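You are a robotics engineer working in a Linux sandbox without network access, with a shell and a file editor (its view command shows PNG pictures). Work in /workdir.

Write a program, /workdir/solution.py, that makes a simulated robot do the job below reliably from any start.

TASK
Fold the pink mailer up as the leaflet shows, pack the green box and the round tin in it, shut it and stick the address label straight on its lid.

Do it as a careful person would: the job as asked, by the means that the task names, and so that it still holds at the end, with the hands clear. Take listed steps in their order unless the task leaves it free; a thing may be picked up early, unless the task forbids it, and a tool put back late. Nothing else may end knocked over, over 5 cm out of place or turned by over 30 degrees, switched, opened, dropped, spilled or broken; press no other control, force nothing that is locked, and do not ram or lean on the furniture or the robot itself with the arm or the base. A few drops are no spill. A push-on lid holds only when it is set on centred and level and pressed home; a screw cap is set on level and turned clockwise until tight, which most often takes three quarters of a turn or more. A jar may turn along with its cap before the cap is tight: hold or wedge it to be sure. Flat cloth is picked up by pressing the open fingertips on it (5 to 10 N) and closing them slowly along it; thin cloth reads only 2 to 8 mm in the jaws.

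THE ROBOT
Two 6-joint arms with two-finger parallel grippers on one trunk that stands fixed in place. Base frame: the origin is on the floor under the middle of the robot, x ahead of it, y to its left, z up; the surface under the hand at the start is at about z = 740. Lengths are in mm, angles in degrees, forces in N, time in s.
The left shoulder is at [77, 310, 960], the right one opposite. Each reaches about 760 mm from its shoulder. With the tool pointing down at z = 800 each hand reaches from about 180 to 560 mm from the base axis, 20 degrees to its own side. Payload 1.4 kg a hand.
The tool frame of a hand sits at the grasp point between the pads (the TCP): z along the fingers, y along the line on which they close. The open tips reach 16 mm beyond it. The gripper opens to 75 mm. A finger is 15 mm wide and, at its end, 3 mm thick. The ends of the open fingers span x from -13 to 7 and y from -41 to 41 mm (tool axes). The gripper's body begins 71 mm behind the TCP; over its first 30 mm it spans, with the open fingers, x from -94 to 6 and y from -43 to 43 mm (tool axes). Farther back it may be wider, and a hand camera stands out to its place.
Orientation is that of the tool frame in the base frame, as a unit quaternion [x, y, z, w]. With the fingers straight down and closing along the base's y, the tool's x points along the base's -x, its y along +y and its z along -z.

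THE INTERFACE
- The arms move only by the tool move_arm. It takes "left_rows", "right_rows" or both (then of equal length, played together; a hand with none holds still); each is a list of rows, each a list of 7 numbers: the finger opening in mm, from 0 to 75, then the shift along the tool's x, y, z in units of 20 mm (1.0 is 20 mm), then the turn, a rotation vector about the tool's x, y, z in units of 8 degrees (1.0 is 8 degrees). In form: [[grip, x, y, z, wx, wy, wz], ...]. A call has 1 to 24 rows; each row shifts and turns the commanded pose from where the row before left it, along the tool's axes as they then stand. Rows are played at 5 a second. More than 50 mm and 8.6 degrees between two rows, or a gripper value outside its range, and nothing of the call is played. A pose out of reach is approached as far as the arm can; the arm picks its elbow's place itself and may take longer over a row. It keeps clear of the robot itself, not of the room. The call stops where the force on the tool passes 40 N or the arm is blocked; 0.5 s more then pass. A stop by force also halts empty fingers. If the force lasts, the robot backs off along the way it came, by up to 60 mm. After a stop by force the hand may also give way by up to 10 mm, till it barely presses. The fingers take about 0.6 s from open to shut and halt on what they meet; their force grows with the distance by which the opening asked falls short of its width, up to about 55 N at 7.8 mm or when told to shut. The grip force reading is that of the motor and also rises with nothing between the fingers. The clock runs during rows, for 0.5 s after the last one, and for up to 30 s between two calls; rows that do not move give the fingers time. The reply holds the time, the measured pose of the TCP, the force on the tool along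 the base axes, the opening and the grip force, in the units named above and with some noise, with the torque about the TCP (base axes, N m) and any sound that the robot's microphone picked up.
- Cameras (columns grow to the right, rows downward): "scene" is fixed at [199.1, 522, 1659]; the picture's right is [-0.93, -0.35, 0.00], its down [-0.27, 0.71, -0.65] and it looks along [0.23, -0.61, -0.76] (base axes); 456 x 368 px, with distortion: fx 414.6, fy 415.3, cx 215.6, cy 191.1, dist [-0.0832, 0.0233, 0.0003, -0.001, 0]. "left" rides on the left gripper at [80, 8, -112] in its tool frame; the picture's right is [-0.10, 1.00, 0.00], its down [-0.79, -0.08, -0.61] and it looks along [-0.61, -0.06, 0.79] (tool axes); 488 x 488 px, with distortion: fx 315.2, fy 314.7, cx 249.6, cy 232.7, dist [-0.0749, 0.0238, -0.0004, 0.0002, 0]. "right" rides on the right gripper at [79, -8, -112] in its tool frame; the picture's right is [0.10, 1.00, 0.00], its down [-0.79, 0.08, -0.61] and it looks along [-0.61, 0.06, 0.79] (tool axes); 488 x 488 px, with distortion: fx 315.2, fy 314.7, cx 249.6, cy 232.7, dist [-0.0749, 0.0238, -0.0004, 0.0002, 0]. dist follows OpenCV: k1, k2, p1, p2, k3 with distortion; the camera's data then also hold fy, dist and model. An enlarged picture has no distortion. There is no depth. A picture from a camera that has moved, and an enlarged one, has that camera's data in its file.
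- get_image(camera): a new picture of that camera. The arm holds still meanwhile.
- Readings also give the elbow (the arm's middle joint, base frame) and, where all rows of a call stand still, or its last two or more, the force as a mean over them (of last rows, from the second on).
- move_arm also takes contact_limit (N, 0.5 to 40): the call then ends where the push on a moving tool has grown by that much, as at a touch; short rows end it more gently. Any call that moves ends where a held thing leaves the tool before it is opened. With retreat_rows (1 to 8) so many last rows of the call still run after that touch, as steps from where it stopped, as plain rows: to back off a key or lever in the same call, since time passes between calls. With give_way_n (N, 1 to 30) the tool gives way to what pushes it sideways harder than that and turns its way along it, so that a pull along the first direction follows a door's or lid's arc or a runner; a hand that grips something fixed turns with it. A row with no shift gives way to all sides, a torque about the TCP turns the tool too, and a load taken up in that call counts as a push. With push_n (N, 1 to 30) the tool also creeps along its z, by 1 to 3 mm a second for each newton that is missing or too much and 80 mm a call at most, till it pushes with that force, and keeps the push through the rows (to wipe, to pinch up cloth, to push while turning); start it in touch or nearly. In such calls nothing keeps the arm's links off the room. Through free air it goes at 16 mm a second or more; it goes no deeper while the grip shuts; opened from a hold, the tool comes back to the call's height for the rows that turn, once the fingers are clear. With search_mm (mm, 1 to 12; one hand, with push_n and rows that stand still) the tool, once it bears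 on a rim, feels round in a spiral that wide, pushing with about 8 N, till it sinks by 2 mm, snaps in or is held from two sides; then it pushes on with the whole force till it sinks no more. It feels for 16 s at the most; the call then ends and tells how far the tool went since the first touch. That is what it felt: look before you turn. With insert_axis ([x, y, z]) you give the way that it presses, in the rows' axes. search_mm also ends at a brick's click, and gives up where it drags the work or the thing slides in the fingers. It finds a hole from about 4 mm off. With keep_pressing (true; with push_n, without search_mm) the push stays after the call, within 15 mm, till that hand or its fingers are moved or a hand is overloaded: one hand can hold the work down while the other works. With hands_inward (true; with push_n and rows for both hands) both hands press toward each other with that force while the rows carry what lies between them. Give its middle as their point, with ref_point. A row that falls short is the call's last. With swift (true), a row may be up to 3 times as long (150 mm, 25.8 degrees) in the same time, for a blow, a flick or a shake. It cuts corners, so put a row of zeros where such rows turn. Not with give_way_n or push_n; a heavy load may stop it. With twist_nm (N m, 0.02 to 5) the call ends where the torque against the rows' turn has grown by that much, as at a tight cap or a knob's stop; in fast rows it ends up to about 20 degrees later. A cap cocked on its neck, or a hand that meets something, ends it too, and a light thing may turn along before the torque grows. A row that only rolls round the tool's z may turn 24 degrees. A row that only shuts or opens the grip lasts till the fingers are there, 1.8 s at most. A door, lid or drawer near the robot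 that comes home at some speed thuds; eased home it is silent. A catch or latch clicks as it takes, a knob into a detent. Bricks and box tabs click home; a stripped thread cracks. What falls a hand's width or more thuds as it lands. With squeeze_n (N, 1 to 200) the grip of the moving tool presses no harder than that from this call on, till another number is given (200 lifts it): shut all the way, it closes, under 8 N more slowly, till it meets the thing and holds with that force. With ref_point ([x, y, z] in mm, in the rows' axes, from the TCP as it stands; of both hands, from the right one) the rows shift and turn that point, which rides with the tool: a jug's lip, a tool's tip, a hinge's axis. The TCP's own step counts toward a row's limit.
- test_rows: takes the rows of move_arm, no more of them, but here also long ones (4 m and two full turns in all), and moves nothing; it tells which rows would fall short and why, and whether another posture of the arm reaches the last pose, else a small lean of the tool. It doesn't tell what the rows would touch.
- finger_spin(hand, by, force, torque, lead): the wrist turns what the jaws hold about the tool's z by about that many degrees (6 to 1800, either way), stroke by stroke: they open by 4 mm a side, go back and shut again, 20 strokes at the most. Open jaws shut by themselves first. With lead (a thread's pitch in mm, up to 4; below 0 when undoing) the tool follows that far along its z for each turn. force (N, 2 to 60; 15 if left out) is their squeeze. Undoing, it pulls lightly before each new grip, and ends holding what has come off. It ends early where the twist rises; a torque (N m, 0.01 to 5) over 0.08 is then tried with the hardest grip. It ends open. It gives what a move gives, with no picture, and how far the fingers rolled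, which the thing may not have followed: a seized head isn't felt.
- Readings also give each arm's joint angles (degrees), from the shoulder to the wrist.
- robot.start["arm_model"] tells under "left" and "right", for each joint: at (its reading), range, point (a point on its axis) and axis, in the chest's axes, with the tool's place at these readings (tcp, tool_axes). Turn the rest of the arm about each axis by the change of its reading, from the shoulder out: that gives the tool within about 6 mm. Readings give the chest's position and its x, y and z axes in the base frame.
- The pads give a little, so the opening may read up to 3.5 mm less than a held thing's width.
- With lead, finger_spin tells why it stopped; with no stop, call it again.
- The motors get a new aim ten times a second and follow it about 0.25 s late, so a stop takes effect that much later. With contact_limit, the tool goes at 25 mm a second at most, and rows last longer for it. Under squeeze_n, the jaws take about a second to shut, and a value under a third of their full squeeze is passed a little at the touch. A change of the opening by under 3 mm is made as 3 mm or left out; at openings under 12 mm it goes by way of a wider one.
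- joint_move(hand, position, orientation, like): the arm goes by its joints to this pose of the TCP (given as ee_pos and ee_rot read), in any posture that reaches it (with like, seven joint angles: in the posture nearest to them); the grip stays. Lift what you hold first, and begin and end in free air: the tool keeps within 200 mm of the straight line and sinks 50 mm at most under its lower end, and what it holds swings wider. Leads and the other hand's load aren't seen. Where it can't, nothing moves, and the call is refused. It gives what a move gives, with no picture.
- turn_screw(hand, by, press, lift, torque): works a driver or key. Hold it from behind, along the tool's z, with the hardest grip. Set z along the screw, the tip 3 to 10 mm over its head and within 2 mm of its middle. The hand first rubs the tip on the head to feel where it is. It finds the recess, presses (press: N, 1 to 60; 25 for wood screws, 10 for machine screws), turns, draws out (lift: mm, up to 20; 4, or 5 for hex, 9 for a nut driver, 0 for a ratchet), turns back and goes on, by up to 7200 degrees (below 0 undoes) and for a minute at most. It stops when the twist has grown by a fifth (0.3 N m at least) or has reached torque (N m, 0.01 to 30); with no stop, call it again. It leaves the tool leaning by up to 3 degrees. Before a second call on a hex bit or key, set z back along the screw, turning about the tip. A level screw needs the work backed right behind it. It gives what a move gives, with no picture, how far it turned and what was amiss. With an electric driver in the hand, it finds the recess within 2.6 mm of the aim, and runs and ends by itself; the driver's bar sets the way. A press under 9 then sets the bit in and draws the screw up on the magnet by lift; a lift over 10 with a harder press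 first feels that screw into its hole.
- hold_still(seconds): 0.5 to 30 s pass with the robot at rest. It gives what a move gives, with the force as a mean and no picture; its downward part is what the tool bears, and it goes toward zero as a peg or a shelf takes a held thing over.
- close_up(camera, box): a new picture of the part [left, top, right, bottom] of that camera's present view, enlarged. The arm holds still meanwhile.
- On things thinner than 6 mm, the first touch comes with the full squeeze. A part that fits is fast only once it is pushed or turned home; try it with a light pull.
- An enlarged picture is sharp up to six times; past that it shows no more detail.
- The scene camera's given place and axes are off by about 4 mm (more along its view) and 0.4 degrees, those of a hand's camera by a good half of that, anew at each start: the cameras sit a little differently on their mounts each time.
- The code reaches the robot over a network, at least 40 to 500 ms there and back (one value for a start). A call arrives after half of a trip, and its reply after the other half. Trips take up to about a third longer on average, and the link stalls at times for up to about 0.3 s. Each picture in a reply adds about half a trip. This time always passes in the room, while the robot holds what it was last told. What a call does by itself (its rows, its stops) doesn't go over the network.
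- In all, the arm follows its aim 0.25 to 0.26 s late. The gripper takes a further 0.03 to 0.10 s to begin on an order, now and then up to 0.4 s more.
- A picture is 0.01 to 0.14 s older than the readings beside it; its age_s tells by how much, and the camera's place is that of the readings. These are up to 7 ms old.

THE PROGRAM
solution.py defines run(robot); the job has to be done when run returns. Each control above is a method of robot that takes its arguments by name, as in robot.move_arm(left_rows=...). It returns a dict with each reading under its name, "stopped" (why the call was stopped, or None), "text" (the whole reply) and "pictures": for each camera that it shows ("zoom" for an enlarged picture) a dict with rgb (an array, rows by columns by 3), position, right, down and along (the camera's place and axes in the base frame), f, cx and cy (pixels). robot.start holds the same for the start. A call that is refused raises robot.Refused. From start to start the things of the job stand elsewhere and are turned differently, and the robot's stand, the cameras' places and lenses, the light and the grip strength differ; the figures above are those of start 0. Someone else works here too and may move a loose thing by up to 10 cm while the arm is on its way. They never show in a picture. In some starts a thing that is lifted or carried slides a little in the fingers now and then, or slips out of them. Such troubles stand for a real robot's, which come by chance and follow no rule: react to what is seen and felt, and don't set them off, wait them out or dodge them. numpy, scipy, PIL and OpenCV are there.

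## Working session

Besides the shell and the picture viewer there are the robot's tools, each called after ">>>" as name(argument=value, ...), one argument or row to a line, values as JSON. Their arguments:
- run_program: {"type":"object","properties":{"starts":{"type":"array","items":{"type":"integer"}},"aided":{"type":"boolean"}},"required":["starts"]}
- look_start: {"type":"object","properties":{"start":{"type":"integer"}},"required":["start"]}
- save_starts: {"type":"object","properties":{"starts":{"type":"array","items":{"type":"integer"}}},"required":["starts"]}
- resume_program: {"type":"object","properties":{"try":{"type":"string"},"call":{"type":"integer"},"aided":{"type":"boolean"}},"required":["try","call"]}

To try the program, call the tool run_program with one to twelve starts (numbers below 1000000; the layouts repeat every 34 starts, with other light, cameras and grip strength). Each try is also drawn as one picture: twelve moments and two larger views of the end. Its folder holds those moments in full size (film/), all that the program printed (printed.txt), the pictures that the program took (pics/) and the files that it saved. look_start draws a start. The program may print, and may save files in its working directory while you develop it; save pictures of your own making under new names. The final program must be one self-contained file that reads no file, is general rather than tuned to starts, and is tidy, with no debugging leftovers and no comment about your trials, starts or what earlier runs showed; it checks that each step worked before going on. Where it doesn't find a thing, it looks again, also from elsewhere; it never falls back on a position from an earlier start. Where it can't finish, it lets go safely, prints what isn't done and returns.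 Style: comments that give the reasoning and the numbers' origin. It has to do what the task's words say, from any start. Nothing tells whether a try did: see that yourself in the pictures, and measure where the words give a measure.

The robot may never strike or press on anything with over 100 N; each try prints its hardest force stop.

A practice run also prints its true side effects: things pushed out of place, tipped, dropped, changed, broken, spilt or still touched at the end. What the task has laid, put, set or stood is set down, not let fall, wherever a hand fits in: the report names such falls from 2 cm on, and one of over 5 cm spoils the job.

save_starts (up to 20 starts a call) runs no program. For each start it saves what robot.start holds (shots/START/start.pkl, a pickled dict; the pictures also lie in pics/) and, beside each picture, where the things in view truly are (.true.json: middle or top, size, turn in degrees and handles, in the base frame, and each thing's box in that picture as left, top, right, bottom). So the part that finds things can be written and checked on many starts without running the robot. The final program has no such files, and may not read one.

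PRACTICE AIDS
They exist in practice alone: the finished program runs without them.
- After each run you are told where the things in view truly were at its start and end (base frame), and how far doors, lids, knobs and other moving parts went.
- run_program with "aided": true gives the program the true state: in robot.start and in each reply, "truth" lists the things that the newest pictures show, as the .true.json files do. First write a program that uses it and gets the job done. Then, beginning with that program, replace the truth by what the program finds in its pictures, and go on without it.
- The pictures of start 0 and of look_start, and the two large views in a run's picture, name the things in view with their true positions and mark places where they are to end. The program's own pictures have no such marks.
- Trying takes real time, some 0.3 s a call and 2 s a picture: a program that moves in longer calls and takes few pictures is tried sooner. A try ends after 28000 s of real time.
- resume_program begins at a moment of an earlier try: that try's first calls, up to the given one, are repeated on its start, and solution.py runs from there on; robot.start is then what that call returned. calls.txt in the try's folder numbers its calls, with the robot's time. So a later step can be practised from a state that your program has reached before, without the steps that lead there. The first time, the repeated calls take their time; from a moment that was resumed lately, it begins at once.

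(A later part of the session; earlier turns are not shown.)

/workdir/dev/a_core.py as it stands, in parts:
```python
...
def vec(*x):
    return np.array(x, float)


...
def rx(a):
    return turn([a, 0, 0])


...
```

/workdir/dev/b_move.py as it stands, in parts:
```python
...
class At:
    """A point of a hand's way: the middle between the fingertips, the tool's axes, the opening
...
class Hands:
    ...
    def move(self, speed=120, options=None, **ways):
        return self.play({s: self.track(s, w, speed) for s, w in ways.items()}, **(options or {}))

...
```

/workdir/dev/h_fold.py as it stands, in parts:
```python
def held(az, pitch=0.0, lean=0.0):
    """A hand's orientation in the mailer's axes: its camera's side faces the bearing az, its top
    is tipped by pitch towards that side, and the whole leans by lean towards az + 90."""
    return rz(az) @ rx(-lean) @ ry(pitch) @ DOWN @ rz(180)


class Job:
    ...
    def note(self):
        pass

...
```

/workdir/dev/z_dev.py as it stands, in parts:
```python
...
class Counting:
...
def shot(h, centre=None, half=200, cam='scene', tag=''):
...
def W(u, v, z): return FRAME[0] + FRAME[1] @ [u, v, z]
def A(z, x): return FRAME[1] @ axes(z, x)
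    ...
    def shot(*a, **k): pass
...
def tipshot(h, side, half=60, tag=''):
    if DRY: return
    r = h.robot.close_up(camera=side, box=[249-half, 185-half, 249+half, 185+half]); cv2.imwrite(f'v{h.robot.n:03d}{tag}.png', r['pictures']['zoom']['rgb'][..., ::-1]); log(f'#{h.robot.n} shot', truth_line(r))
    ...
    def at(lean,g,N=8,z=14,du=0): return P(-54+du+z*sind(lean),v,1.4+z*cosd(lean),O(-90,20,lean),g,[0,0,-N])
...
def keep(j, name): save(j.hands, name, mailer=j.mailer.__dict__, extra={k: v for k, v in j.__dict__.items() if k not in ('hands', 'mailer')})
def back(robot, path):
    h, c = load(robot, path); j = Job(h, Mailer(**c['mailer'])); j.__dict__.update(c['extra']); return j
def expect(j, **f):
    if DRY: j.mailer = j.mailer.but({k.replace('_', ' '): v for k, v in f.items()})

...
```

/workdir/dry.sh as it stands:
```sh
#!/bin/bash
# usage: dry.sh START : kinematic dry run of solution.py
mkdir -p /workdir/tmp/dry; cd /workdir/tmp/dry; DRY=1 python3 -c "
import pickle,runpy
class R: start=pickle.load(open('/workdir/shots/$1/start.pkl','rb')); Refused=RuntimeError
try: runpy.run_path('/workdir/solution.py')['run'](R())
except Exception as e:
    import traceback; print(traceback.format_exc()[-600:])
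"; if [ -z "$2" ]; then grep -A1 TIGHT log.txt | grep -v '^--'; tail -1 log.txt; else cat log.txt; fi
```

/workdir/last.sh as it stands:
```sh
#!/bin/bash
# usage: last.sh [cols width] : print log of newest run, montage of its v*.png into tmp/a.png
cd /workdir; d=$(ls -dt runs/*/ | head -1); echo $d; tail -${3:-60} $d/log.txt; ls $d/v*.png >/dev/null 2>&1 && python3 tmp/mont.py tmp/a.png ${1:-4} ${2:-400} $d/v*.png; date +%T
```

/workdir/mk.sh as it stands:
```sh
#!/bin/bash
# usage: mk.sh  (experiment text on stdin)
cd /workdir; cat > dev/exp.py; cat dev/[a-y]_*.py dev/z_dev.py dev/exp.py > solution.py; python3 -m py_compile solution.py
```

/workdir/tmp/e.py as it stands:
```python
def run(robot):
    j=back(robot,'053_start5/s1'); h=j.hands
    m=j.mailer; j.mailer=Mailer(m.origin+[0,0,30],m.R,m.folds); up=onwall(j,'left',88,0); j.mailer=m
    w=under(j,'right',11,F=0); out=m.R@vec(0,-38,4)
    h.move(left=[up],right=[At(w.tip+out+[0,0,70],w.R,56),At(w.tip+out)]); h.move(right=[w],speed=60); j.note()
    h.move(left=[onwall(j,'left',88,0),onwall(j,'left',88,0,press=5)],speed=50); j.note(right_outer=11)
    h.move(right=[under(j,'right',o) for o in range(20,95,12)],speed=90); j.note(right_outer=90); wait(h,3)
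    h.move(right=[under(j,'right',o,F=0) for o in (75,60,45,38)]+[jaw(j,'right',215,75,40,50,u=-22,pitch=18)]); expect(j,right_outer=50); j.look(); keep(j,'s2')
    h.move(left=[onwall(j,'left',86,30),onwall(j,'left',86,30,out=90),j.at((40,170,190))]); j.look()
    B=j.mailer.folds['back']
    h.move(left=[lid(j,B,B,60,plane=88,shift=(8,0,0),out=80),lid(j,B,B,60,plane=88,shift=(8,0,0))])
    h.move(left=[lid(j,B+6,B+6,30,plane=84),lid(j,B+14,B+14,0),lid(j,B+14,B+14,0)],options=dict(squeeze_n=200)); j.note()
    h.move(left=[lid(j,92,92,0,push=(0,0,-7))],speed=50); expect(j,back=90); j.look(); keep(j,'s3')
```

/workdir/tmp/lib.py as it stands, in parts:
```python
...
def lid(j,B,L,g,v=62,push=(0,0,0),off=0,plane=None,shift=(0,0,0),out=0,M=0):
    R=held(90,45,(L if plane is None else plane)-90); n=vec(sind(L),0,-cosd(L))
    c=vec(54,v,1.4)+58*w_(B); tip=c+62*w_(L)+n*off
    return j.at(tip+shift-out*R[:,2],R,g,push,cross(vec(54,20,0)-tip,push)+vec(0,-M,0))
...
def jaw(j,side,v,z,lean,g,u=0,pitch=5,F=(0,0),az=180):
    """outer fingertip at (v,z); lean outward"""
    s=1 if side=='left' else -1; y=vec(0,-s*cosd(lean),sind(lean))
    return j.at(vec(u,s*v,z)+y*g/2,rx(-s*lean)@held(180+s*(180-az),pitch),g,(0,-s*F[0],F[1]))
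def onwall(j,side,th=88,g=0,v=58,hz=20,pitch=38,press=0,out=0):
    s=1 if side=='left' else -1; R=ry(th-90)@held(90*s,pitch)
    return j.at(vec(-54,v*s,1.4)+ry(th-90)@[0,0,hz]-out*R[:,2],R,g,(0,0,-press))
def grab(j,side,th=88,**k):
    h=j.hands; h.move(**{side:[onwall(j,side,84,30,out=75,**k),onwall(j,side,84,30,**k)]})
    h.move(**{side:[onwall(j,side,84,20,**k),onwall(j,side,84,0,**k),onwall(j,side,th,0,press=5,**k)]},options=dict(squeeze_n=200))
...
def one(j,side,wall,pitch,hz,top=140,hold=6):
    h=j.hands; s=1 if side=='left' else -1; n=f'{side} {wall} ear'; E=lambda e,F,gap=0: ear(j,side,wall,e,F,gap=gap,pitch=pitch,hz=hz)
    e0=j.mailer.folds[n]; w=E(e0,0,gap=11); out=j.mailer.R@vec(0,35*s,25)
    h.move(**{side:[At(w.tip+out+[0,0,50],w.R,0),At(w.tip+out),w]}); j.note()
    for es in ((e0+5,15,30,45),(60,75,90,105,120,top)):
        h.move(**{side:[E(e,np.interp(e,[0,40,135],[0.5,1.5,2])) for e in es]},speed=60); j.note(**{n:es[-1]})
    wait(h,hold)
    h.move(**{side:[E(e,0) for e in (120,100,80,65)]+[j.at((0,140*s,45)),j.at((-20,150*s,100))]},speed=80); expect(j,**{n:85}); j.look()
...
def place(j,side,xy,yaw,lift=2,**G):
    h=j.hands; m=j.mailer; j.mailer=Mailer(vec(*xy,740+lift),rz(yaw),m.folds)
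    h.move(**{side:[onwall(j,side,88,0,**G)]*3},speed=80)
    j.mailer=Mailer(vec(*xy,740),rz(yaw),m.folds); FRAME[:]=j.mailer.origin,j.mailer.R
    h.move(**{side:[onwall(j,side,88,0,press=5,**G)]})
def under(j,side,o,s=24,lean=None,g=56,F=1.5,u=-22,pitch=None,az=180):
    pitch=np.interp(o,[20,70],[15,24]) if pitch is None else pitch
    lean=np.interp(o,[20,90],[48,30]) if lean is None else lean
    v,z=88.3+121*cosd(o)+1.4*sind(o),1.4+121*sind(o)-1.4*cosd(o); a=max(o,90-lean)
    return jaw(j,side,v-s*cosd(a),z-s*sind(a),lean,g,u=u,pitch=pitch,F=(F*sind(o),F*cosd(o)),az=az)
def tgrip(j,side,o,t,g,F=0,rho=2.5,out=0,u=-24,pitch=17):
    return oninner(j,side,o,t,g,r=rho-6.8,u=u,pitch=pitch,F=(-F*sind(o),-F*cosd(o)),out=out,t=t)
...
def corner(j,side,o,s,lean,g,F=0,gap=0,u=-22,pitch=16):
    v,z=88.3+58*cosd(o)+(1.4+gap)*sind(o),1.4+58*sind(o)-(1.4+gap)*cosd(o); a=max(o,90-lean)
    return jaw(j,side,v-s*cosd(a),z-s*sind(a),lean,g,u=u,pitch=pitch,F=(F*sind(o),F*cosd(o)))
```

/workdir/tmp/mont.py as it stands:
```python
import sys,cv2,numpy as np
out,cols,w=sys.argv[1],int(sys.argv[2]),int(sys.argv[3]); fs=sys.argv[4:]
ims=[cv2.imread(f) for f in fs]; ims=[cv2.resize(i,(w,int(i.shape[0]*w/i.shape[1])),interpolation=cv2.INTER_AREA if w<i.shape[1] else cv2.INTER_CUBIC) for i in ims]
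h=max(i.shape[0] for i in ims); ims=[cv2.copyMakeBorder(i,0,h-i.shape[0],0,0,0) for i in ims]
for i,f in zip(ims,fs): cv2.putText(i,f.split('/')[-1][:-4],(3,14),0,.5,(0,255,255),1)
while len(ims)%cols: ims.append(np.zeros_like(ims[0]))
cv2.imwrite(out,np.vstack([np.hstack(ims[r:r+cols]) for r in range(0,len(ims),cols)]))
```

```bash
cd /workdir; ./last.sh 5 320 200 | grep -v 'NEAR L'
```

```text
runs/060_start5/
#161 305.9 R at [-11.9 -75.3  18.6] d [ 4.1 -0.8  5.6] r [-1.  -0.9  0.2] F [-3.6 -6.9 10.7] w 25.0 g 15.5 
#162 307.3 R at [-11.8 -82.8  19. ] d [4.2 2.2 3. ] r [-0.  -1.1 -0.2] F [-1.7 -3.6  1.7] w 8.5 g 51.0 
h: 8.5
right_grip_force: 51.0
right_joint angles: [42.5, 22.1, 0.0, 129.2, 10.0, 109.5, 39.7]
right_elbow: [147.9, -218.9, 1205.1]
right joints allow a turn about the tool's z of: [80.0, -170.0]
chest position: [-0.1, 0.2, 960.0]
chest axes: [[1.0, 0.0, 0.0001], [0.0, 1.0, 0.0], [-0.0001, 0.0, 1.0]]
#163   >> M[344.0, -21.0, 741.0] -2.0 tilt 0 Rfe=90 Ri=110 Ro=90 Lw=2 Rt=70 Rbe=90 lid=4 F=86 tuck=1 Lbe=4
    NEAR R right front ear:0 right outer:-4 right top:-4 right inner:-4 
#164 309.3 R at [-20.1 -85.4  87.2] d [-0.1 -0.4 -2.8] r [-0.5 -0.3  0.4] F [ 0.1 -0.6 -2. ] w 30.4 g 0.0 
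#165   >> M[344.0, -21.0, 741.0] -2.0 tilt 0 Lw=2 Rt=70 Rfe=90 Ri=109 Ro=90 lid=4 Rbe=90 tuck=1 Lbe=4 F=86
SAVED s6 call 165
#166 313.3 R at [-14.4 -85.6  69.7] d [1.6 2.4 1.7] r [ 0.1 -0.9  0.2] F [ 1.5 -0.9  2.9] w 30.4 g 0.0 
#167 314.9 R at [-18.4 -87.1  60.3] d [-2.4  0.9 -0.7] r [-0.3  0.3  0.4] F [-2.5 -4.5  7.9] w 30.4 g 0.1 
#168   >> M[345.0, -21.0, 741.0] -2.0 tilt 0 Lw=2 Rt=70 Rfe=90 Ri=109 Ro=90 Rbe=90 lid=4 tuck=-1 Lbe=4 F=86
#169 316.7 R at [-18.7 -87.7  59.4] d [-2.7  0.3 -1.6] r [-0.3  0.4  0.3] F [ 0.  -0.4 13.5] w 30.4 g 0.1 
#170   >> M[345.0, -21.0, 741.0] -2.0 tilt 0 Lw=2 Rt=70 Rfe=90 Ri=108 Ro=90 Rbe=90 lid=4 tuck=-1 Lbe=4 F=86
#171 318.4 R at [-19.1 -87.3  58.5] d [-3.1  0.7 -2.5] r [-0.1  0.5  0.3] F [ 0.9  0.3 23. ] w 30.4 g 0.0 
#172   >> M[345.0, -21.0, 741.0] -2.0 tilt 0 Lw=2 Rt=70 Rfe=90 Ri=108 Ro=90 Rbe=90 lid=4 tuck=-1 Lbe=4 F=86
#173 320.2 R at [-21.7 -89.7  55.6] d [-5.7 -1.7 -5.4] r [-0.5  1.3  0.2] F [-0.   1.  28.1] w 30.4 g 0.0 
#174   >> M[345.0, -21.0, 741.0] -2.0 tilt 0 Rt=70 Lw=2 Rfe=90 Ri=108 Ro=90 Rbe=90 lid=4 tuck=-1 Lbe=4 F=86

right_grip_force: 0.0
right_joint angles: [42.9, 24.8, 0.0, 113.0, 37.7, 90.2, -48.1]
right_elbow: [156.0, -210.8, 1200.1]
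right joints allow a turn about the tool's z of: [170.0, -70.0]
chest position: [-0.3, 0.3, 960.0]
chest axes: [[1.0, 0.0, 0.0004], [0.0, 1.0, -0.0001], [-0.0004, 0.0001, 1.0]]
#175 324.3 R at [ -16.3 -108.6  117. ] d [-0.3  1.4 -3. ] r [-0.3 -0.4  0.4] F [-0.8  1.  -1.7] w 30.4 g 0.0 
#176   >> M[345.0, -21.0, 741.0] -2.0 tilt 0 Lw=2 Rt=70 lid=4 tuck=-1 Lbe=4 Ri=108 Rfe=90 Ro=90 Rbe=90 B=87
SAVED s7 call 176
16:37:49
```

```bash
cd /workdir; cat tmp/lib.py - <<'E' | ./mk.sh
def run(robot):
    j=back(robot,'060_start5/s7'); h=j.hands; s='right'
    h.move(left=[lid(j,88,88,40),lid(j,88,88,40,out=90),j.at((-20,190,190))],right=[j.at((-40,-230,160))],options=dict(squeeze_n=200)); j.look()
    shot(h,centre=W(0,-80,10),half=75,tag='a')
    R=held(90,10)
    h.move(left=[j.at((-10,0,130),R,75),j.at((-5,-10,70))]); shot(h,cam='left',tag='b'); tipshot(h,'left',110,tag='c')
    h.move(left=[j.at((-5,0,130))]); keep(j,'s8')
E
./dry.sh 5 all | grep -v 'NEAR L'
```

```text
#177 l [-20. 190. 190.] q [  7.  -1. 118.  56.  45. -80.] r [ -40. -230.  160.] q [ 22.  -5. 123.  58.  90. -69.]
#178 l [ -5. -10.  70.] q [ 53.  38.  86.  42.  83. -36.]
#179 l [ -5.  -0. 130.] q [ 52.  33.  81.  53.  83. -37.]
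SAVED s8 call 179
```

>>> resume_program(
  try="runs/060_start5",
  call=176,
  aided=true,
)

```text
start 5: the program ran to its end; ended at 333 s after 7 calls; force stops 0; side effects: none; picture: runs/061_start5/film.png
truly, at the start (base frame, mm): pink mailer middle [338.0, -79.0, 741.0], turned -88.0 degrees; green box middle [502.0, 187.0, 749.0], turned -137.0 degrees; pink mailer inside top [342.0, -79.0, 743.0], turned -88.0 degrees; round tin middle [325.0, 218.0, 748.0], turned -100.0 degrees; address label middle [443.0, -295.0, 815.0], turned -103.0 degrees; pink mailer left front ear middle [252.0, 26.0, 741.0], turned to -0.0 degrees (shut 90.0, open 0.0); pink mailer left wall top middle [332.0, 70.0, 741.0], turned to 0.0 degrees (shut 90.0, open 0.0); pink mailer left inner wall middle [331.0, 102.0, 741.0], turned to 0.0 degrees (shut 90.0, open 0.0); pink mailer left outer wall middle [333.0, 38.0, 741.0], turned to -0.0 degrees (shut 90.0, open 0.0); pink mailer right front ear middle [260.0, -191.0, 741.0], turned to -0.0 degrees (shut 90.0, open 0.0); pink mailer right outer wall middle [342.0, -197.0, 741.0], turned to -0.0 degrees (shut 90.0, open 0.0); pink mailer front wall middle [255.0, -82.0, 741.0], turned to 0.0 degrees (shut 90.0, open 0.0); pink mailer right wall top middle [343.0, -229.0, 741.0], turned to 0.0 degrees (shut 90.0, open 0.0); pink mailer left back ear middle [415.0, 32.0, 741.0], turned to 0.0 degrees (shut 90.0, open 0.0); pink mailer right inner wall middle [344.0, -261.0, 741.0], turned to 0.0 degrees (shut 90.0, open 0.0); pink mailer right back ear middle [423.0, -185.0, 741.0], turned to 0.0 degrees (shut 90.0, open 0.0)
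truly, at the end (base frame, mm): pink mailer middle [344.0, -21.0, 741.0], turned -91.0 degrees; green box middle [502.0, 187.0, 749.0], turned -137.0 degrees; pink mailer inside top [348.0, -21.0, 743.0], turned -91.0 degrees; address label middle [443.0, -295.0, 815.0], turned -103.0 degrees; pink mailer lid middle [405.0, -23.0, 852.0], turned to 0.0 degrees (shut 90.0, open 0.0); pink mailer tuck flap middle [411.0, -23.0, 929.0], turned to -1.0 degrees (shut 90.0, open 0.0); pink mailer left lid wing middle [406.0, 76.0, 852.0], turned to 2.8 degrees (shut 90.0, open 0.0); pink mailer right wall top middle [342.0, -107.0, 801.0], turned to 69.7 degrees (shut 90.0, open 0.0); pink mailer right lid wing middle [403.0, -121.0, 852.0], turned to 0.0 degrees (shut 90.0, open 0.0); pink mailer front wall middle [288.0, -20.0, 770.0], turned to 86.2 degrees (shut 90.0, open 0.0); pink mailer back wall middle [400.0, -23.0, 771.0], turned to 86.2 degrees (shut 90.0, open 0.0); pink mailer right inner wall middle [342.0, -102.0, 773.0], turned to 108.1 degrees (shut 90.0, open 0.0); pink mailer right outer wall middle [342.0, -110.0, 771.0], turned to 89.8 degrees (shut 90.0, open 0.0); pink mailer right front ear middle [310.0, -106.0, 771.0], turned to 89.5 degrees (shut 90.0, open 0.0); pink mailer right back ear middle [374.0, -107.0, 771.0], turned to 89.5 degrees (shut 90.0, open 0.0); pink mailer left outer wall middle [346.0, 96.0, 742.0], turned to 0.5 degrees (shut 90.0, open 0.0)
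truly, parts that move: pink mailer left front ear turns from 90 (shut) to 0 (open) degrees: -0 at the start, -7.1 to -0 on the way, -7.1 at the end; pink mailer left wall top turns from 90 (shut) to 0 (open) degrees: 0 at the start, 0 to 0.8 on the way, 0.8 at the end; pink mailer left inner wall turns from 90 (shut) to 0 (open) degrees: 0 at the start, 0 to 0.4 on the way, 0.4 at the end; pink mailer left outer wall turns from 90 (shut) to 0 (open) degrees: -0 at the start, -0 to 0.5 on the way, 0.5 at the end; pink mailer right front ear turns from 90 (shut) to 0 (open) degrees: -0 at the start, -0 to 92.5 on the way, 89.5 at the end; pink mailer right outer wall turns from 90 (shut) to 0 (open) degrees: -0 at the start, -0 to 90.5 on the way, 89.8 at the end; pink mailer front wall turns from 90 (shut) to 0 (open) degrees: 0 at the start, 0 to 86.3 on the way, 86.2 at the end; pink mailer right wall top turns from 90 (shut) to 0 (open) degrees: 0 at the start, 0 to 96.2 on the way, 69.7 at the end
```

```bash
cd /workdir; ./last.sh 2 700 200 | grep -v 'NEAR L'
```

```text
runs/061_start5/
#177 327.5 L at [-14.5 189.9 191.9] d [ 5.5 -0.1  1.9] r [0.1 1.4 0. ] F [ 2.4 -1.1  0.3] w 40.4 g 0.1 
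#177 327.5 R at [ -37.5 -226.9  160.2] d [2.5 3.1 0.2] r [-0.1 -0.6  0.2] F [0.4 1.9 0.3] w 30.4 g 0.1 
#178   >> M[344.0, -21.0, 741.0] -1.0 tilt 0 Lw=3 Rt=70 Lfe=-7 Rfe=90 Ro=90 Lbe=4 Lt=1 Ri=108 tuck=-1
#179 shot a M[344.0, -21.0, 741.0] -1.0 tilt 0 Lw=3 Rt=70 Lfe=-7 Rfe=90 Ro=90 Lbe=4 Lt=1 Ri=108 tuck=-1
#180 330.8 L at [-2.1 -9.4 75.2] d [2.9 0.6 5.2] r [-0.7  1.6  0.1] F [-3.5  5.1  1.2] w 75.0 g 0.1 
#181 shot b M[344.0, -21.0, 742.0] -1.0 tilt 1 F=86 B=86 Rt=70 Ri=108 Ro=90 Rfe=90 Rbe=90 tuck=-1 Lw=3
#182 shot M[344.0, -21.0, 742.0] -1.0 tilt 1 F=86 B=86 Rt=70 Ri=108 Ro=90 Rfe=90 Rbe=90 tuck=-1 Lw=3
#183 332.3 L at [ -2.4   0.8 128.7] d [ 2.6  0.8 -1.3] r [0.1 1.7 0.3] F [-1.3  1.6 -2.7] w 75.0 g 0.0 
SAVED s8 call 183
16:40:29
```

View /workdir/tmp/a.png

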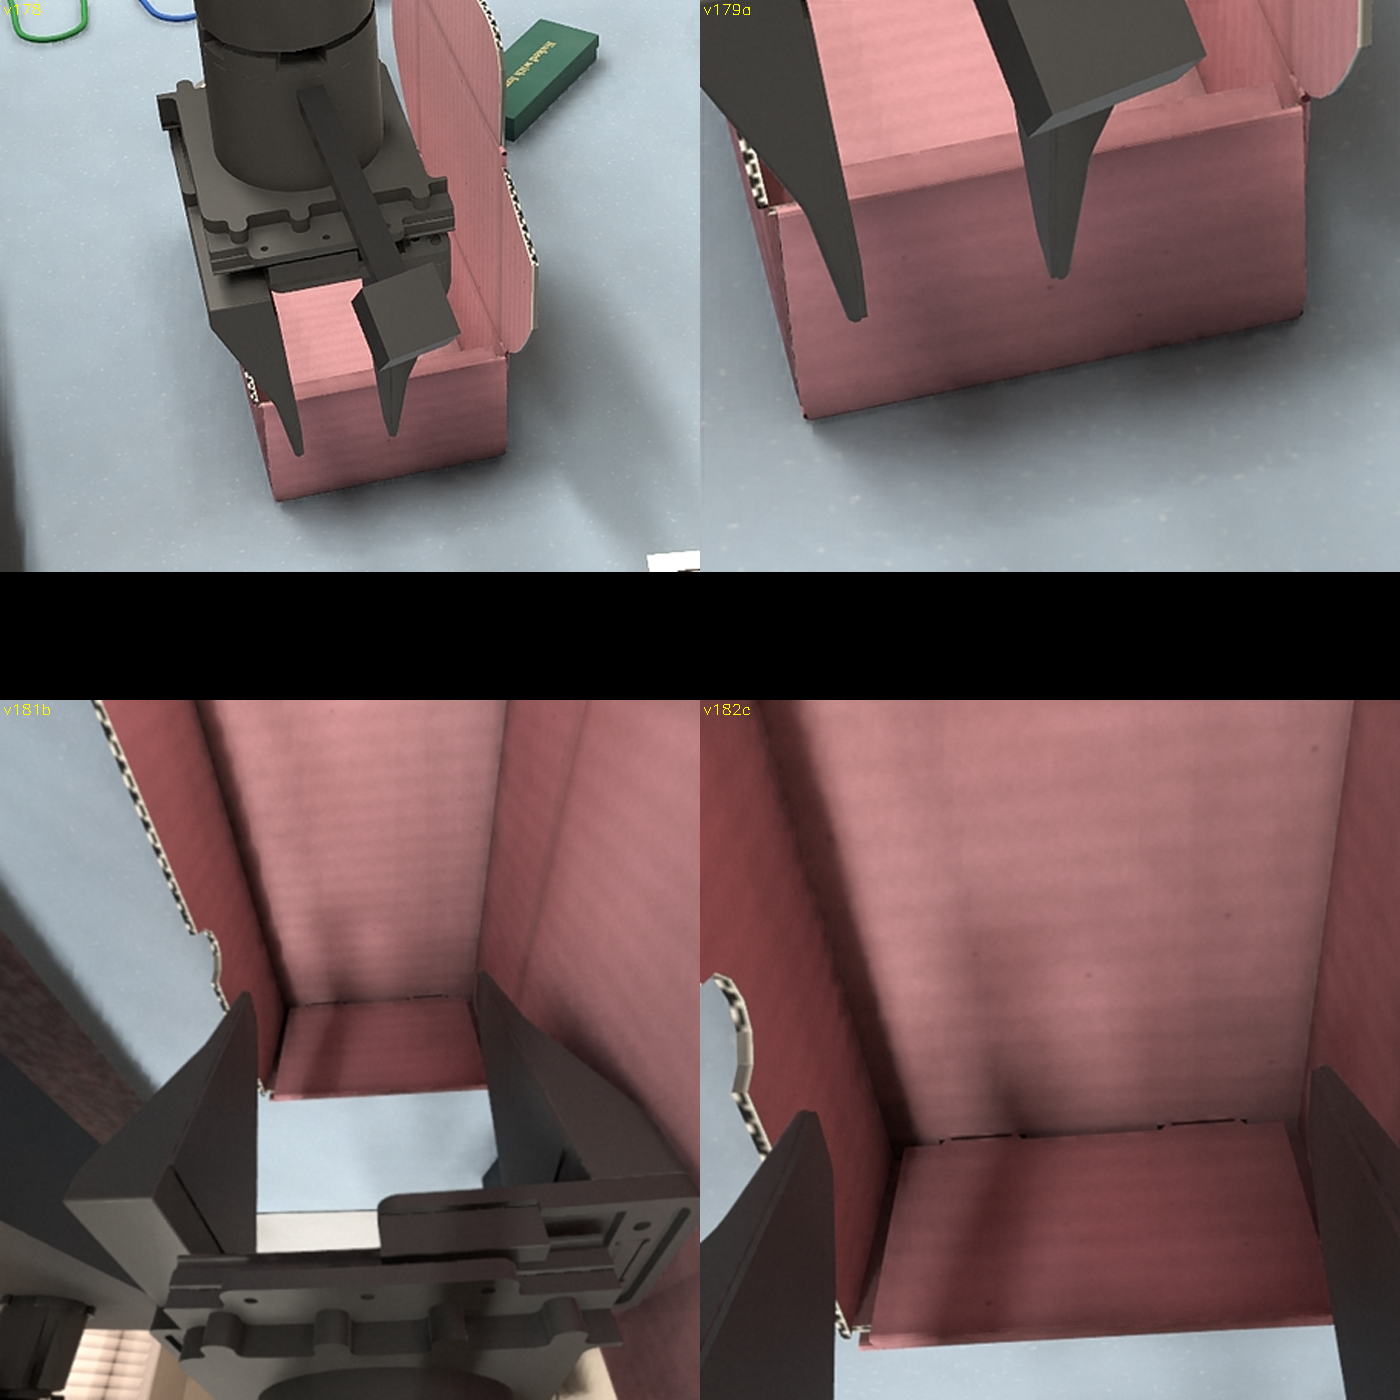

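```bash
cd /workdir; ls runs/003_start10/pics runs/002*/pics runs/001*/pics 2>/dev/null | grep -v json | head -40; ls tmp/*.png | head -40
```

```text
runs/003_start10/pics:
000_left.png
000_right.png
000_scene.png
001_zoom.png
002_zoom.png
003_zoom.png
004_zoom.png
005_zoom.png
006_zoom.png
007_zoom.png
tmp/a.png
tmp/b.png
tmp/m0.png
tmp/m1.png
tmp/m2.png
tmp/rect.png
tmp/s0.png
```

```bash
cd /workdir; python3 tmp/mont.py tmp/a.png 3 600 runs/003_start10/pics/00[1-6]_zoom.png
```

```text
(no output)
```

View /workdir/tmp/a.png

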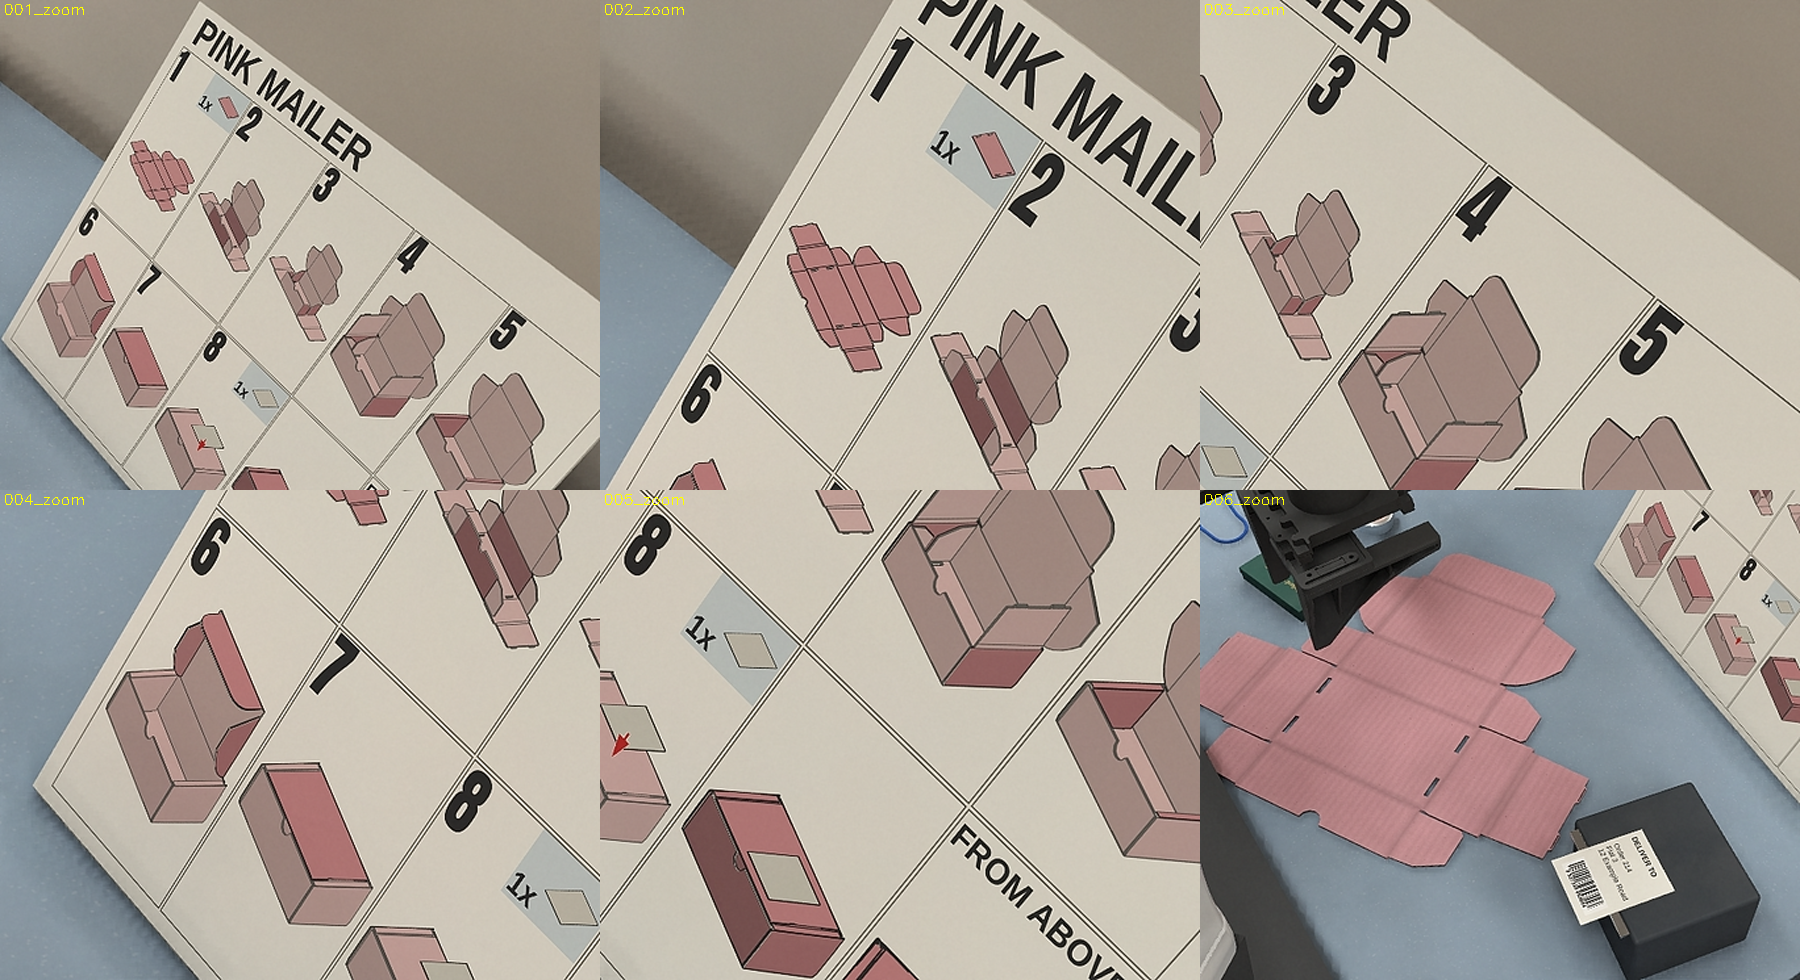

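```bash
cd /workdir; cat tmp/lib.py - <<'E' | ./mk.sh
def run(robot):
    j=back(robot,'060_start5/s6'); h=j.hands; s='right'
    R=held(180,20)
    h.move(right=[j.at((-13,-85,24),R,24)]); h.move(right=[j.at((-13,-85,24),R,0)]*5,options=dict(squeeze_n=6)); j.note()
    h.move(right=[j.at((-13,-85,20),R,0,(0,0,-11))]*2,speed=30); j.note()
    h.move(right=[j.at((-13,-85,20),R,20)]); j.note()
    h.move(right=[j.at((-13,-85,18),R,0)]*4,options=dict(squeeze_n=50)); j.note()
    h.move(right=[j.at((-13,-85,18),rx(-9)@R,0,(0,0,-8))]*2); j.note()
    h.move(right=[j.at((-13,-85,18),rx(-9)@R,12,(0,0,-8)),j.at((-13,-85,18),R,24)]); j.note()
    h.move(right=[j.at((-20,-85,90))],options=dict(squeeze_n=200)); j.look()
    R=held(-90,5)
    h.move(right=[j.at((-16,-88,85),R,30),j.at((-16,-88,68))])
    for f in (10,20):
        h.move(right=[j.at((-16,-88,61),push=(0,0,-f))]*2,speed=40); j.note()
    h.move(right=[j.at((-16,-88,64)),j.at((-16,-110,120))]); j.look(); keep(j,'s7')
E
./dry.sh 5 | grep -v 'NEAR L'
```

```text
    TIGHT body 7 arms 46 real 60
#168 r [-13. -85.  20.] q [ 42.  25. 129.  15. 107.  39.]
    TIGHT body 11 arms 45 real 60
#169 r [-13. -85.  20.] q [ 42.  23. 128.  12. 108.  39.]
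SAVED s7 call 177
```

>>> resume_program(
  try="runs/060_start5",
  call=165,
  aided=true,
)

```text
start 5: the program ran to its end; ended at 335 s after 22 calls; force stops 0; side effects: mo mailer lid is still touched; mo mailer left dust is still touched; picture: runs/062_start5/film.png
truly, at the start (base frame, mm): pink mailer middle [338.0, -79.0, 741.0], turned -88.0 degrees; green box middle [502.0, 187.0, 749.0], turned -137.0 degrees; pink mailer inside top [342.0, -79.0, 743.0], turned -88.0 degrees; round tin middle [325.0, 218.0, 748.0], turned -100.0 degrees; address label middle [443.0, -295.0, 815.0], turned -103.0 degrees; pink mailer left front ear middle [252.0, 26.0, 741.0], turned to -0.0 degrees (shut 90.0, open 0.0); pink mailer left wall top middle [332.0, 70.0, 741.0], turned to 0.0 degrees (shut 90.0, open 0.0); pink mailer left inner wall middle [331.0, 102.0, 741.0], turned to 0.0 degrees (shut 90.0, open 0.0); pink mailer left outer wall middle [333.0, 38.0, 741.0], turned to -0.0 degrees (shut 90.0, open 0.0); pink mailer right front ear middle [260.0, -191.0, 741.0], turned to -0.0 degrees (shut 90.0, open 0.0); pink mailer right outer wall middle [342.0, -197.0, 741.0], turned to -0.0 degrees (shut 90.0, open 0.0); pink mailer front wall middle [255.0, -82.0, 741.0], turned to 0.0 degrees (shut 90.0, open 0.0); pink mailer right wall top middle [343.0, -229.0, 741.0], turned to 0.0 degrees (shut 90.0, open 0.0); pink mailer left back ear middle [415.0, 32.0, 741.0], turned to 0.0 degrees (shut 90.0, open 0.0); pink mailer right inner wall middle [344.0, -261.0, 741.0], turned to 0.0 degrees (shut 90.0, open 0.0); pink mailer right back ear middle [423.0, -185.0, 741.0], turned to 0.0 degrees (shut 90.0, open 0.0)
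truly, at the end (base frame, mm): pink mailer middle [345.0, -20.0, 742.0], turned -92.0 degrees; green box middle [502.0, 187.0, 749.0], turned -137.0 degrees; pink mailer inside top [349.0, -20.0, 743.0], turned -92.0 degrees; round tin middle [325.0, 218.0, 748.0], turned -100.0 degrees; address label middle [443.0, -295.0, 815.0], turned -103.0 degrees; pink mailer left lid wing middle [403.0, 77.0, 852.0], turned to 2.5 degrees (shut 90.0, open 0.0); pink mailer right lid wing middle [398.0, -120.0, 853.0], turned to 0.0 degrees (shut 90.0, open 0.0); pink mailer lid middle [401.0, -22.0, 852.0], turned to 2.6 degrees (shut 90.0, open 0.0); pink mailer right wall top middle [343.0, -105.0, 800.0], turned to 84.7 degrees (shut 90.0, open 0.0); pink mailer tuck flap middle [401.0, -22.0, 930.0], turned to -1.1 degrees (shut 90.0, open 0.0); pink mailer left back ear middle [402.0, 87.0, 769.0], turned to 4.5 degrees (shut 90.0, open 0.0); pink mailer right outer wall middle [342.0, -108.0, 771.0], turned to 89.5 degrees (shut 90.0, open 0.0); pink mailer right front ear middle [311.0, -104.0, 770.0], turned to 89.5 degrees (shut 90.0, open 0.0); pink mailer right inner wall middle [343.0, -101.0, 772.0], turned to 94.6 degrees (shut 90.0, open 0.0); pink mailer right back ear middle [374.0, -106.0, 770.0], turned to 89.4 degrees (shut 90.0, open 0.0); pink mailer back wall middle [400.0, -22.0, 771.0], turned to 87.8 degrees (shut 90.0, open 0.0)
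truly, parts that move: pink mailer left front ear turns from 90 (shut) to 0 (open) degrees: -0 at the start, -0 to -0 on the way, -0 at the end; pink mailer left wall top turns from 90 (shut) to 0 (open) degrees: 0 at the start, 0 to 0 on the way, 0 at the end; pink mailer left inner wall turns from 90 (shut) to 0 (open) degrees: 0 at the start, 0 to 0 on the way, 0 at the end; pink mailer left outer wall turns from 90 (shut) to 0 (open) degrees: -0 at the start, -0 to -0 on the way, -0 at the end; pink mailer right front ear turns from 90 (shut) to 0 (open) degrees: -0 at the start, -0 to 92.5 on the way, 89.5 at the end; pink mailer right outer wall turns from 90 (shut) to 0 (open) degrees: -0 at the start, -0 to 90.5 on the way, 89.5 at the end; pink mailer front wall turns from 90 (shut) to 0 (open) degrees: 0 at the start, 0 to 88 on the way, 88 at the end; pink mailer right wall top turns from 90 (shut) to 0 (open) degrees: 0 at the start, 0 to 96.2 on the way, 84.7 at the end
```

```bash
cd /workdir; ./last.sh 5 320 200 | grep -v 'NEAR'
```

```text
runs/062_start5/
#166 310.9 R at [-11.3 -82.6  26.5] d [1.7 2.4 2.5] r [ 0.  -0.9  0.2] F [1.3 3.4 1. ] w 24.4 g 0.1 
#167 313.5 R at [-12.  -85.1  25.5] d [ 1.  -0.1  1.5] r [-0.4 -0.6  0.3] F [-0.7 -0.4  1.7] w 9.1 g 9.4 
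#168   >> M[344.0, -21.0, 741.0] -2.0 tilt 0 Rfe=90 Ri=111 Ro=90 Rt=69 Lw=2 Rbe=90 lid=4 F=86 tuck=1 Lbe=4
    TIGHT body 7 arms 46 real 60
    ! heard: click, click
#169 316.0 R at [-13.4 -84.8  22.5] d [-0.4  0.2  2.5] r [-0.1 -0.4  0. ] F [-0.1  0.1 11.5] w 9.4 g 7.6 
#170   >> M[344.0, -21.0, 741.0] -2.0 tilt 0 Rfe=90 Ri=100 Ro=90 Lw=2 Rt=80 Rbe=90 lid=4 F=88 tuck=1 Lbe=4
    TIGHT body 11 arms 45 real 60
#171 317.8 R at [-13.3 -85.3  19.3] d [-0.3 -0.3 -0.7] r [-0.2 -0.2  0.3] F [-0.6 -0.7  0.2] w 20.4 g 0.0 
#172   >> M[344.0, -21.0, 742.0] -2.0 tilt 0 Rfe=90 Ri=99 Ro=90 Lw=2 Rt=80 Rbe=90 lid=3 F=88 tuck=1 Lbe=4
#173 319.3 R at [-11.9 -85.4  19.8] d [ 1.1 -0.4  1.8] r [-0.4 -0.4  0.3] F [-1.8 -0.8  2.1] w 8.6 g 50.9 
#174   >> M[344.0, -21.0, 742.0] -2.0 tilt 0 Rfe=90 Ri=100 Ro=90 Lw=2 Rt=80 Rbe=90 lid=3 F=88 tuck=1 Lbe=4
#175 321.2 R at [-14.4 -82.8  20. ] d [-1.4  2.2  2. ] r [ 3.2  1.3 -1.7] F [-3.  -9.6  9.6] w 10.4 g 51.0 
#176   >> M[344.0, -19.0, 742.0] -3.0 tilt 1 Rfe=90 Ri=95 Ro=90 Lw=3 Rt=86 Rbe=90 lid=4 F=88 tuck=1 Lbe=4
#177 323.4 R at [-12.2 -83.7  16.6] d [ 0.8  1.3 -1.4] r [-0.5 -0.2  0.5] F [ 0.1 -0.3 -0.1] w 24.4 g 0.1 
#178   >> M[345.0, -19.0, 742.0] -2.0 tilt 1 Rfe=90 Ri=95 Ro=90 Lw=3 Rt=85 Rbe=89 lid=4 F=88 tuck=1 Lbe=4
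#179 325.0 R at [-17.9 -87.2  87.5] d [ 2.1 -2.2 -2.5] r [-0.6 -0.1  0.4] F [ 0.2 -0.2 -4.1] w 24.4 g 0.0 
#180   >> M[345.0, -19.0, 742.0] -2.0 tilt 1 Lw=3 Rt=85 Rfe=90 Ri=95 Ro=90 lid=4 Rbe=89 tuck=1 Lbe=4 F=88
#181 328.7 R at [-14.1 -87.2  70.5] d [1.9 0.8 2.5] r [-0.2 -0.7  0.1] F [-2.6 -3.8  1.2] w 30.4 g 0.2 
#182 330.3 R at [-19.6 -89.3  58.6] d [-3.6 -1.3 -2.4] r [-0.4  0.7  0.3] F [-0.3  0.4  9.1] w 30.4 g 0.0 
#183   >> M[345.0, -20.0, 741.0] -2.0 tilt 0 Lw=2 Rt=85 Rfe=90 Ri=95 Ro=90 Rbe=90 lid=3 tuck=-1 Lbe=4 F=88
#184 332.0 R at [-20.1 -88.6  57.9] d [-4.1 -0.6 -3.1] r [-0.4  0.9  0.3] F [-1.6 -0.7 17.4] w 30.4 g 0.1 
#185   >> M[345.0, -20.0, 741.0] -2.0 tilt 0 Lw=2 Rt=85 Rfe=90 Ri=95 Ro=90 Rbe=90 lid=3 tuck=-1 Lbe=4 F=88
#186 335.1 R at [ -16.9 -107.1  117.6] d [-0.9  2.9 -2.4] r [-0.3 -0.3  0.3] F [-0.   0.1 -1.5] w 30.4 g 0.0 
#187   >> M[345.0, -20.0, 742.0] -2.0 tilt 0 Lw=2 lid=3 Rt=85 tuck=-1 Lbe=4 Ro=90 Rfe=90 Ri=95 Rbe=89 B=88
SAVED s7 call 187
16:44:10
```

```bash
cd /workdir; cat >> tmp/lib.py <<'E'
def side_roll(j,s,holder):
    h=j.hands; k=1 if s=='left' else -1; mv=lambda way,**kw: h.move(**{s:way},**kw); n=lambda o,t=0,i=0: {s+'_outer':o,s+'_top':t,s+'_inner':i}
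    G=lambda *a,**kw: tgrip(j,s,*a,**kw); C=lambda *a,**kw: corner(j,s,*a,**kw)
    S=lambda v,z,lean,g,F=(0,0),u=-16,pitch=21: jaw(j,s,v,z,lean,g,u=u,pitch=pitch,F=F)
    w=under(j,s,11,F=0); out=j.mailer.R@vec(0,38*k,4)
    h.move(**{s:[At(w.tip+out+[0,0,70],w.R,56),At(w.tip+out)],('right' if k>0 else 'left'):[holder(1)]}); mv([w],speed=60); j.note()
    h.move(**{('right' if k>0 else 'left'):[holder(0)]},speed=50); j.note(**n(11))
    mv([under(j,s,o,g=44,pitch=16,lean=46) for o in (20,32,44)]+[C(45,-2,45,40,1.5)],speed=80); j.note(**n(45))
    mv([G(45,0,0)]*4,options=dict(squeeze_n=30)); j.note()
    mv([G(38,30,0,3),G(28,70,0,4),G(50,40,0,-1),G(70,20,0,-2,pitch=19),G(90,0,0,-3,pitch=19)],speed=70); j.note(**n(90))
    mv([G(70,15,0),G(50,28,0),G(50,28,30),G(50,28,30,out=75)],options=dict(squeeze_n=200)); expect(j,**n(46,30)); j.look()
    P=dict(u=-22,pitch=16)
    mv([S(205,80,35,50,**P),S(195,34,45,50,**P),S(150,28,46,50,**P),C(44,15,46,50,1),C(60,12,46,50,2),C(75,11,44,50,2.5,pitch=19),C(90,10,38,48,3,u=-16,pitch=21)],speed=80); j.note(**n(90,60))
    mv([S(90,45,20,44,(2,-2)),S(90,36,8,44,(1,-2)),S(90,26,0,37,(0,-1.5)),S(90,14,0,32)],speed=50); j.note(**n(90,90,60))
    R=held(180,20); A=lambda z,g,f=0: j.at((-14,85*k,z),R,g,(0,0,-f))
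    mv([S(90,14,0,20),S(90,15,0,10),A(16,0),A(16,0)],options=dict(squeeze_n=50)); j.note(**n(90,70,110))
    mv([A(16,22),A(28,22)]); mv([A(28,0)]*5,options=dict(squeeze_n=6))
    mv([A(22,0,12)]*2,speed=30); j.note(**n(90,85,95))
    mv([A(22,26),j.at((-20,85*k,90))],options=dict(squeeze_n=200)); j.look()
E
cat tmp/lib.py - <<'E' | ./mk.sh
def run(robot):
    j=back(robot,'062_start5/s7'); h=j.hands; W_=dict(v=40,pitch=30)
    h.move(left=[lid(j,88,88,40),lid(j,88,88,40,out=90),j.at((-20,200,170))],options=dict(squeeze_n=200)); j.look()
    grab(j,'right',**W_); place(j,'right',(355,-50),0,**W_); j.look()
    one(j,'left','front',32,14,top=140,hold=5)
    one(j,'left','back',48,10,top=150,hold=5); keep(j,'s8')
    def holder(up):
        a=onwall(j,'right',88,0,press=0 if up else 5,**W_)
        if not up: return a
        Q=j.mailer.R@rx(7)@j.mailer.R.T; c=j.mailer.at(0,-90,0)
        return At(c+Q@(a.tip-c)+[0,0,3],Q@a.R,0)
    side_roll(j,'left',holder); keep(j,'s9')
E
./dry.sh 5 all| grep -v '^#'
```

```text
    TIGHT body 99 arms 3 real 19
    NEAR L left wing:-5 
    NEAR L left wing:-4 
    NEAR L lid:-5 left wing:-7 
SAVED s8 call 200
    NEAR L left inner:0 
    NEAR L left inner:-1 
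    NEAR L left inner:-1 
    TIGHT body 24 arms -6 real 9
    NEAR L left front ear:2 left outer:0 left top:0 
    TIGHT body 25 arms 1 real 19
    NEAR L left front ear:-3 left outer:-5 left top:-5 left inner:-5 
    TIGHT body 29 arms 8 real 25
    TIGHT body 32 arms 11 real 25
    TIGHT body 12 arms 10 real 25
    NEAR L left front ear:2 left outer:-1 left top:-2 left inner:-2 
    TIGHT body 15 arms 9 real 25
SAVED s9 call 214
```

```bash
cd /workdir; python3 - <<'E'
s=open('/workdir/dev/exp.py').read(); s=s[s.index('def run('):].replace('v=40,pitch=30','v=45,pitch=42,hz=36'); open('/workdir/tmp/e.py','w').write(s)
E
cat tmp/lib.py tmp/e.py | ./mk.sh; ./dry.sh 5 all| grep -A1 'TIGHT\|NEAR R'
```

```text
    TIGHT body 12 arms 48 real 62
#213 l [-14.  85.  22.] q [ 48.  32. 117.  19. 103.  49.]
```

>>> resume_program(
  try="runs/062_start5",
  call=187,
  aided=true,
)

```text
start 5: the program ran to its end; ended at 413 s after 52 calls; force stops 0; side effects: mo mailer front is still touched; picture: runs/063_start5/film.png
truly, at the start (base frame, mm): pink mailer middle [338.0, -79.0, 741.0], turned -88.0 degrees; green box middle [502.0, 187.0, 749.0], turned -137.0 degrees; pink mailer inside top [342.0, -79.0, 743.0], turned -88.0 degrees; round tin middle [325.0, 218.0, 748.0], turned -100.0 degrees; address label middle [443.0, -295.0, 815.0], turned -103.0 degrees; pink mailer left front ear middle [252.0, 26.0, 741.0], turned to -0.0 degrees (shut 90.0, open 0.0); pink mailer left wall top middle [332.0, 70.0, 741.0], turned to 0.0 degrees (shut 90.0, open 0.0); pink mailer left inner wall middle [331.0, 102.0, 741.0], turned to 0.0 degrees (shut 90.0, open 0.0); pink mailer left outer wall middle [333.0, 38.0, 741.0], turned to -0.0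 degrees (shut 90.0, open 0.0); pink mailer right front ear middle [260.0, -191.0, 741.0], turned to -0.0 degrees (shut 90.0, open 0.0); pink mailer right outer wall middle [342.0, -197.0, 741.0], turned to -0.0 degrees (shut 90.0, open 0.0); pink mailer front wall middle [255.0, -82.0, 741.0], turned to 0.0 degrees (shut 90.0, open 0.0); pink mailer right wall top middle [343.0, -229.0, 741.0], turned to 0.0 degrees (shut 90.0, open 0.0); pink mailer left back ear middle [415.0, 32.0, 741.0], turned to 0.0 degrees (shut 90.0, open 0.0); pink mailer right inner wall middle [344.0, -261.0, 741.0], turned to 0.0 degrees (shut 90.0, open 0.0); pink mailer right back ear middle [423.0, -185.0, 741.0], turned to 0.0 degrees (shut 90.0, open 0.0)
truly, at the end (base frame, mm): pink mailer middle [352.0, -63.0, 744.0], turned -93.0 degrees; green box middle [502.0, 187.0, 749.0], turned -137.0 degrees; pink mailer inside top [356.0, -63.0, 745.0], turned -93.0 degrees; address label middle [443.0, -295.0, 815.0], turned -103.0 degrees; pink mailer right front ear middle [316.0, -147.0, 771.0], turned to 89.5 degrees (shut 90.0, open 0.0); pink mailer front wall middle [297.0, -61.0, 773.0], turned to 88.4 degrees (shut 90.0, open 0.0); pink mailer right wall top middle [348.0, -150.0, 800.0], turned to 84.5 degrees (shut 90.0, open 0.0); pink mailer right inner wall middle [348.0, -145.0, 772.0], turned to 94.8 degrees (shut 90.0, open 0.0); pink mailer right outer wall middle [347.0, -152.0, 771.0], turned to 89.5 degrees (shut 90.0, open 0.0); pink mailer left front ear middle [324.0, 32.0, 774.0], turned to 65.4 degrees (shut 90.0, open 0.0); pink mailer left lid wing middle [406.0, 28.0, 857.0], turned to 24.0 degrees (shut 90.0, open 0.0); pink mailer left inner wall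 middle [360.0, 94.0, 781.0], turned to 0.9 degrees (shut 90.0, open 0.0); pink mailer left back ear middle [398.0, 39.0, 773.0], turned to 33.7 degrees (shut 90.0, open 0.0); pink mailer left outer wall middle [358.0, 54.0, 747.0], turned to 0.5 degrees (shut 90.0, open 0.0); pink mailer back wall middle [406.0, -67.0, 773.0], turned to 89.4 degrees (shut 90.0, open 0.0); pink mailer lid middle [409.0, -69.0, 854.0], turned to -2.0 degrees (shut 90.0, open 0.0)
truly, parts that move: pink mailer left front ear turns from 90 (shut) to 0 (open) degrees: -0 at the start, -7.2 to 149.2 on the way, 65.4 at the end; pink mailer left wall top turns from 90 (shut) to 0 (open) degrees: 0 at the start, 0 to 0.8 on the way, 0.8 at the end; pink mailer left inner wall turns from 90 (shut) to 0 (open) degrees: 0 at the start, -6.7 to 10.6 on the way, 0.9 at the end; pink mailer left outer wall turns from 90 (shut) to 0 (open) degrees: -0 at the start, -0.2 to 7.4 on the way, 0.5 at the end; pink mailer right front ear turns from 90 (shut) to 0 (open) degrees: -0 at the start, -0 to 90 on the way, 89.5 at the end; pink mailer right outer wall turns from 90 (shut) to 0 (open) degrees: -0 at the start, -0 to 90.5 on the way, 89.5 at the end; pink mailer front wall turns from 90 (shut) to 0 (open) degrees: 0 at the start, 0 to 90.9 on the way, 88.4 at the end; pink mailer right wall top turns from 90 (shut) to 0 (open) degrees: 0 at the start, 0 to 85.6 on the way, 84.5 at the end
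```

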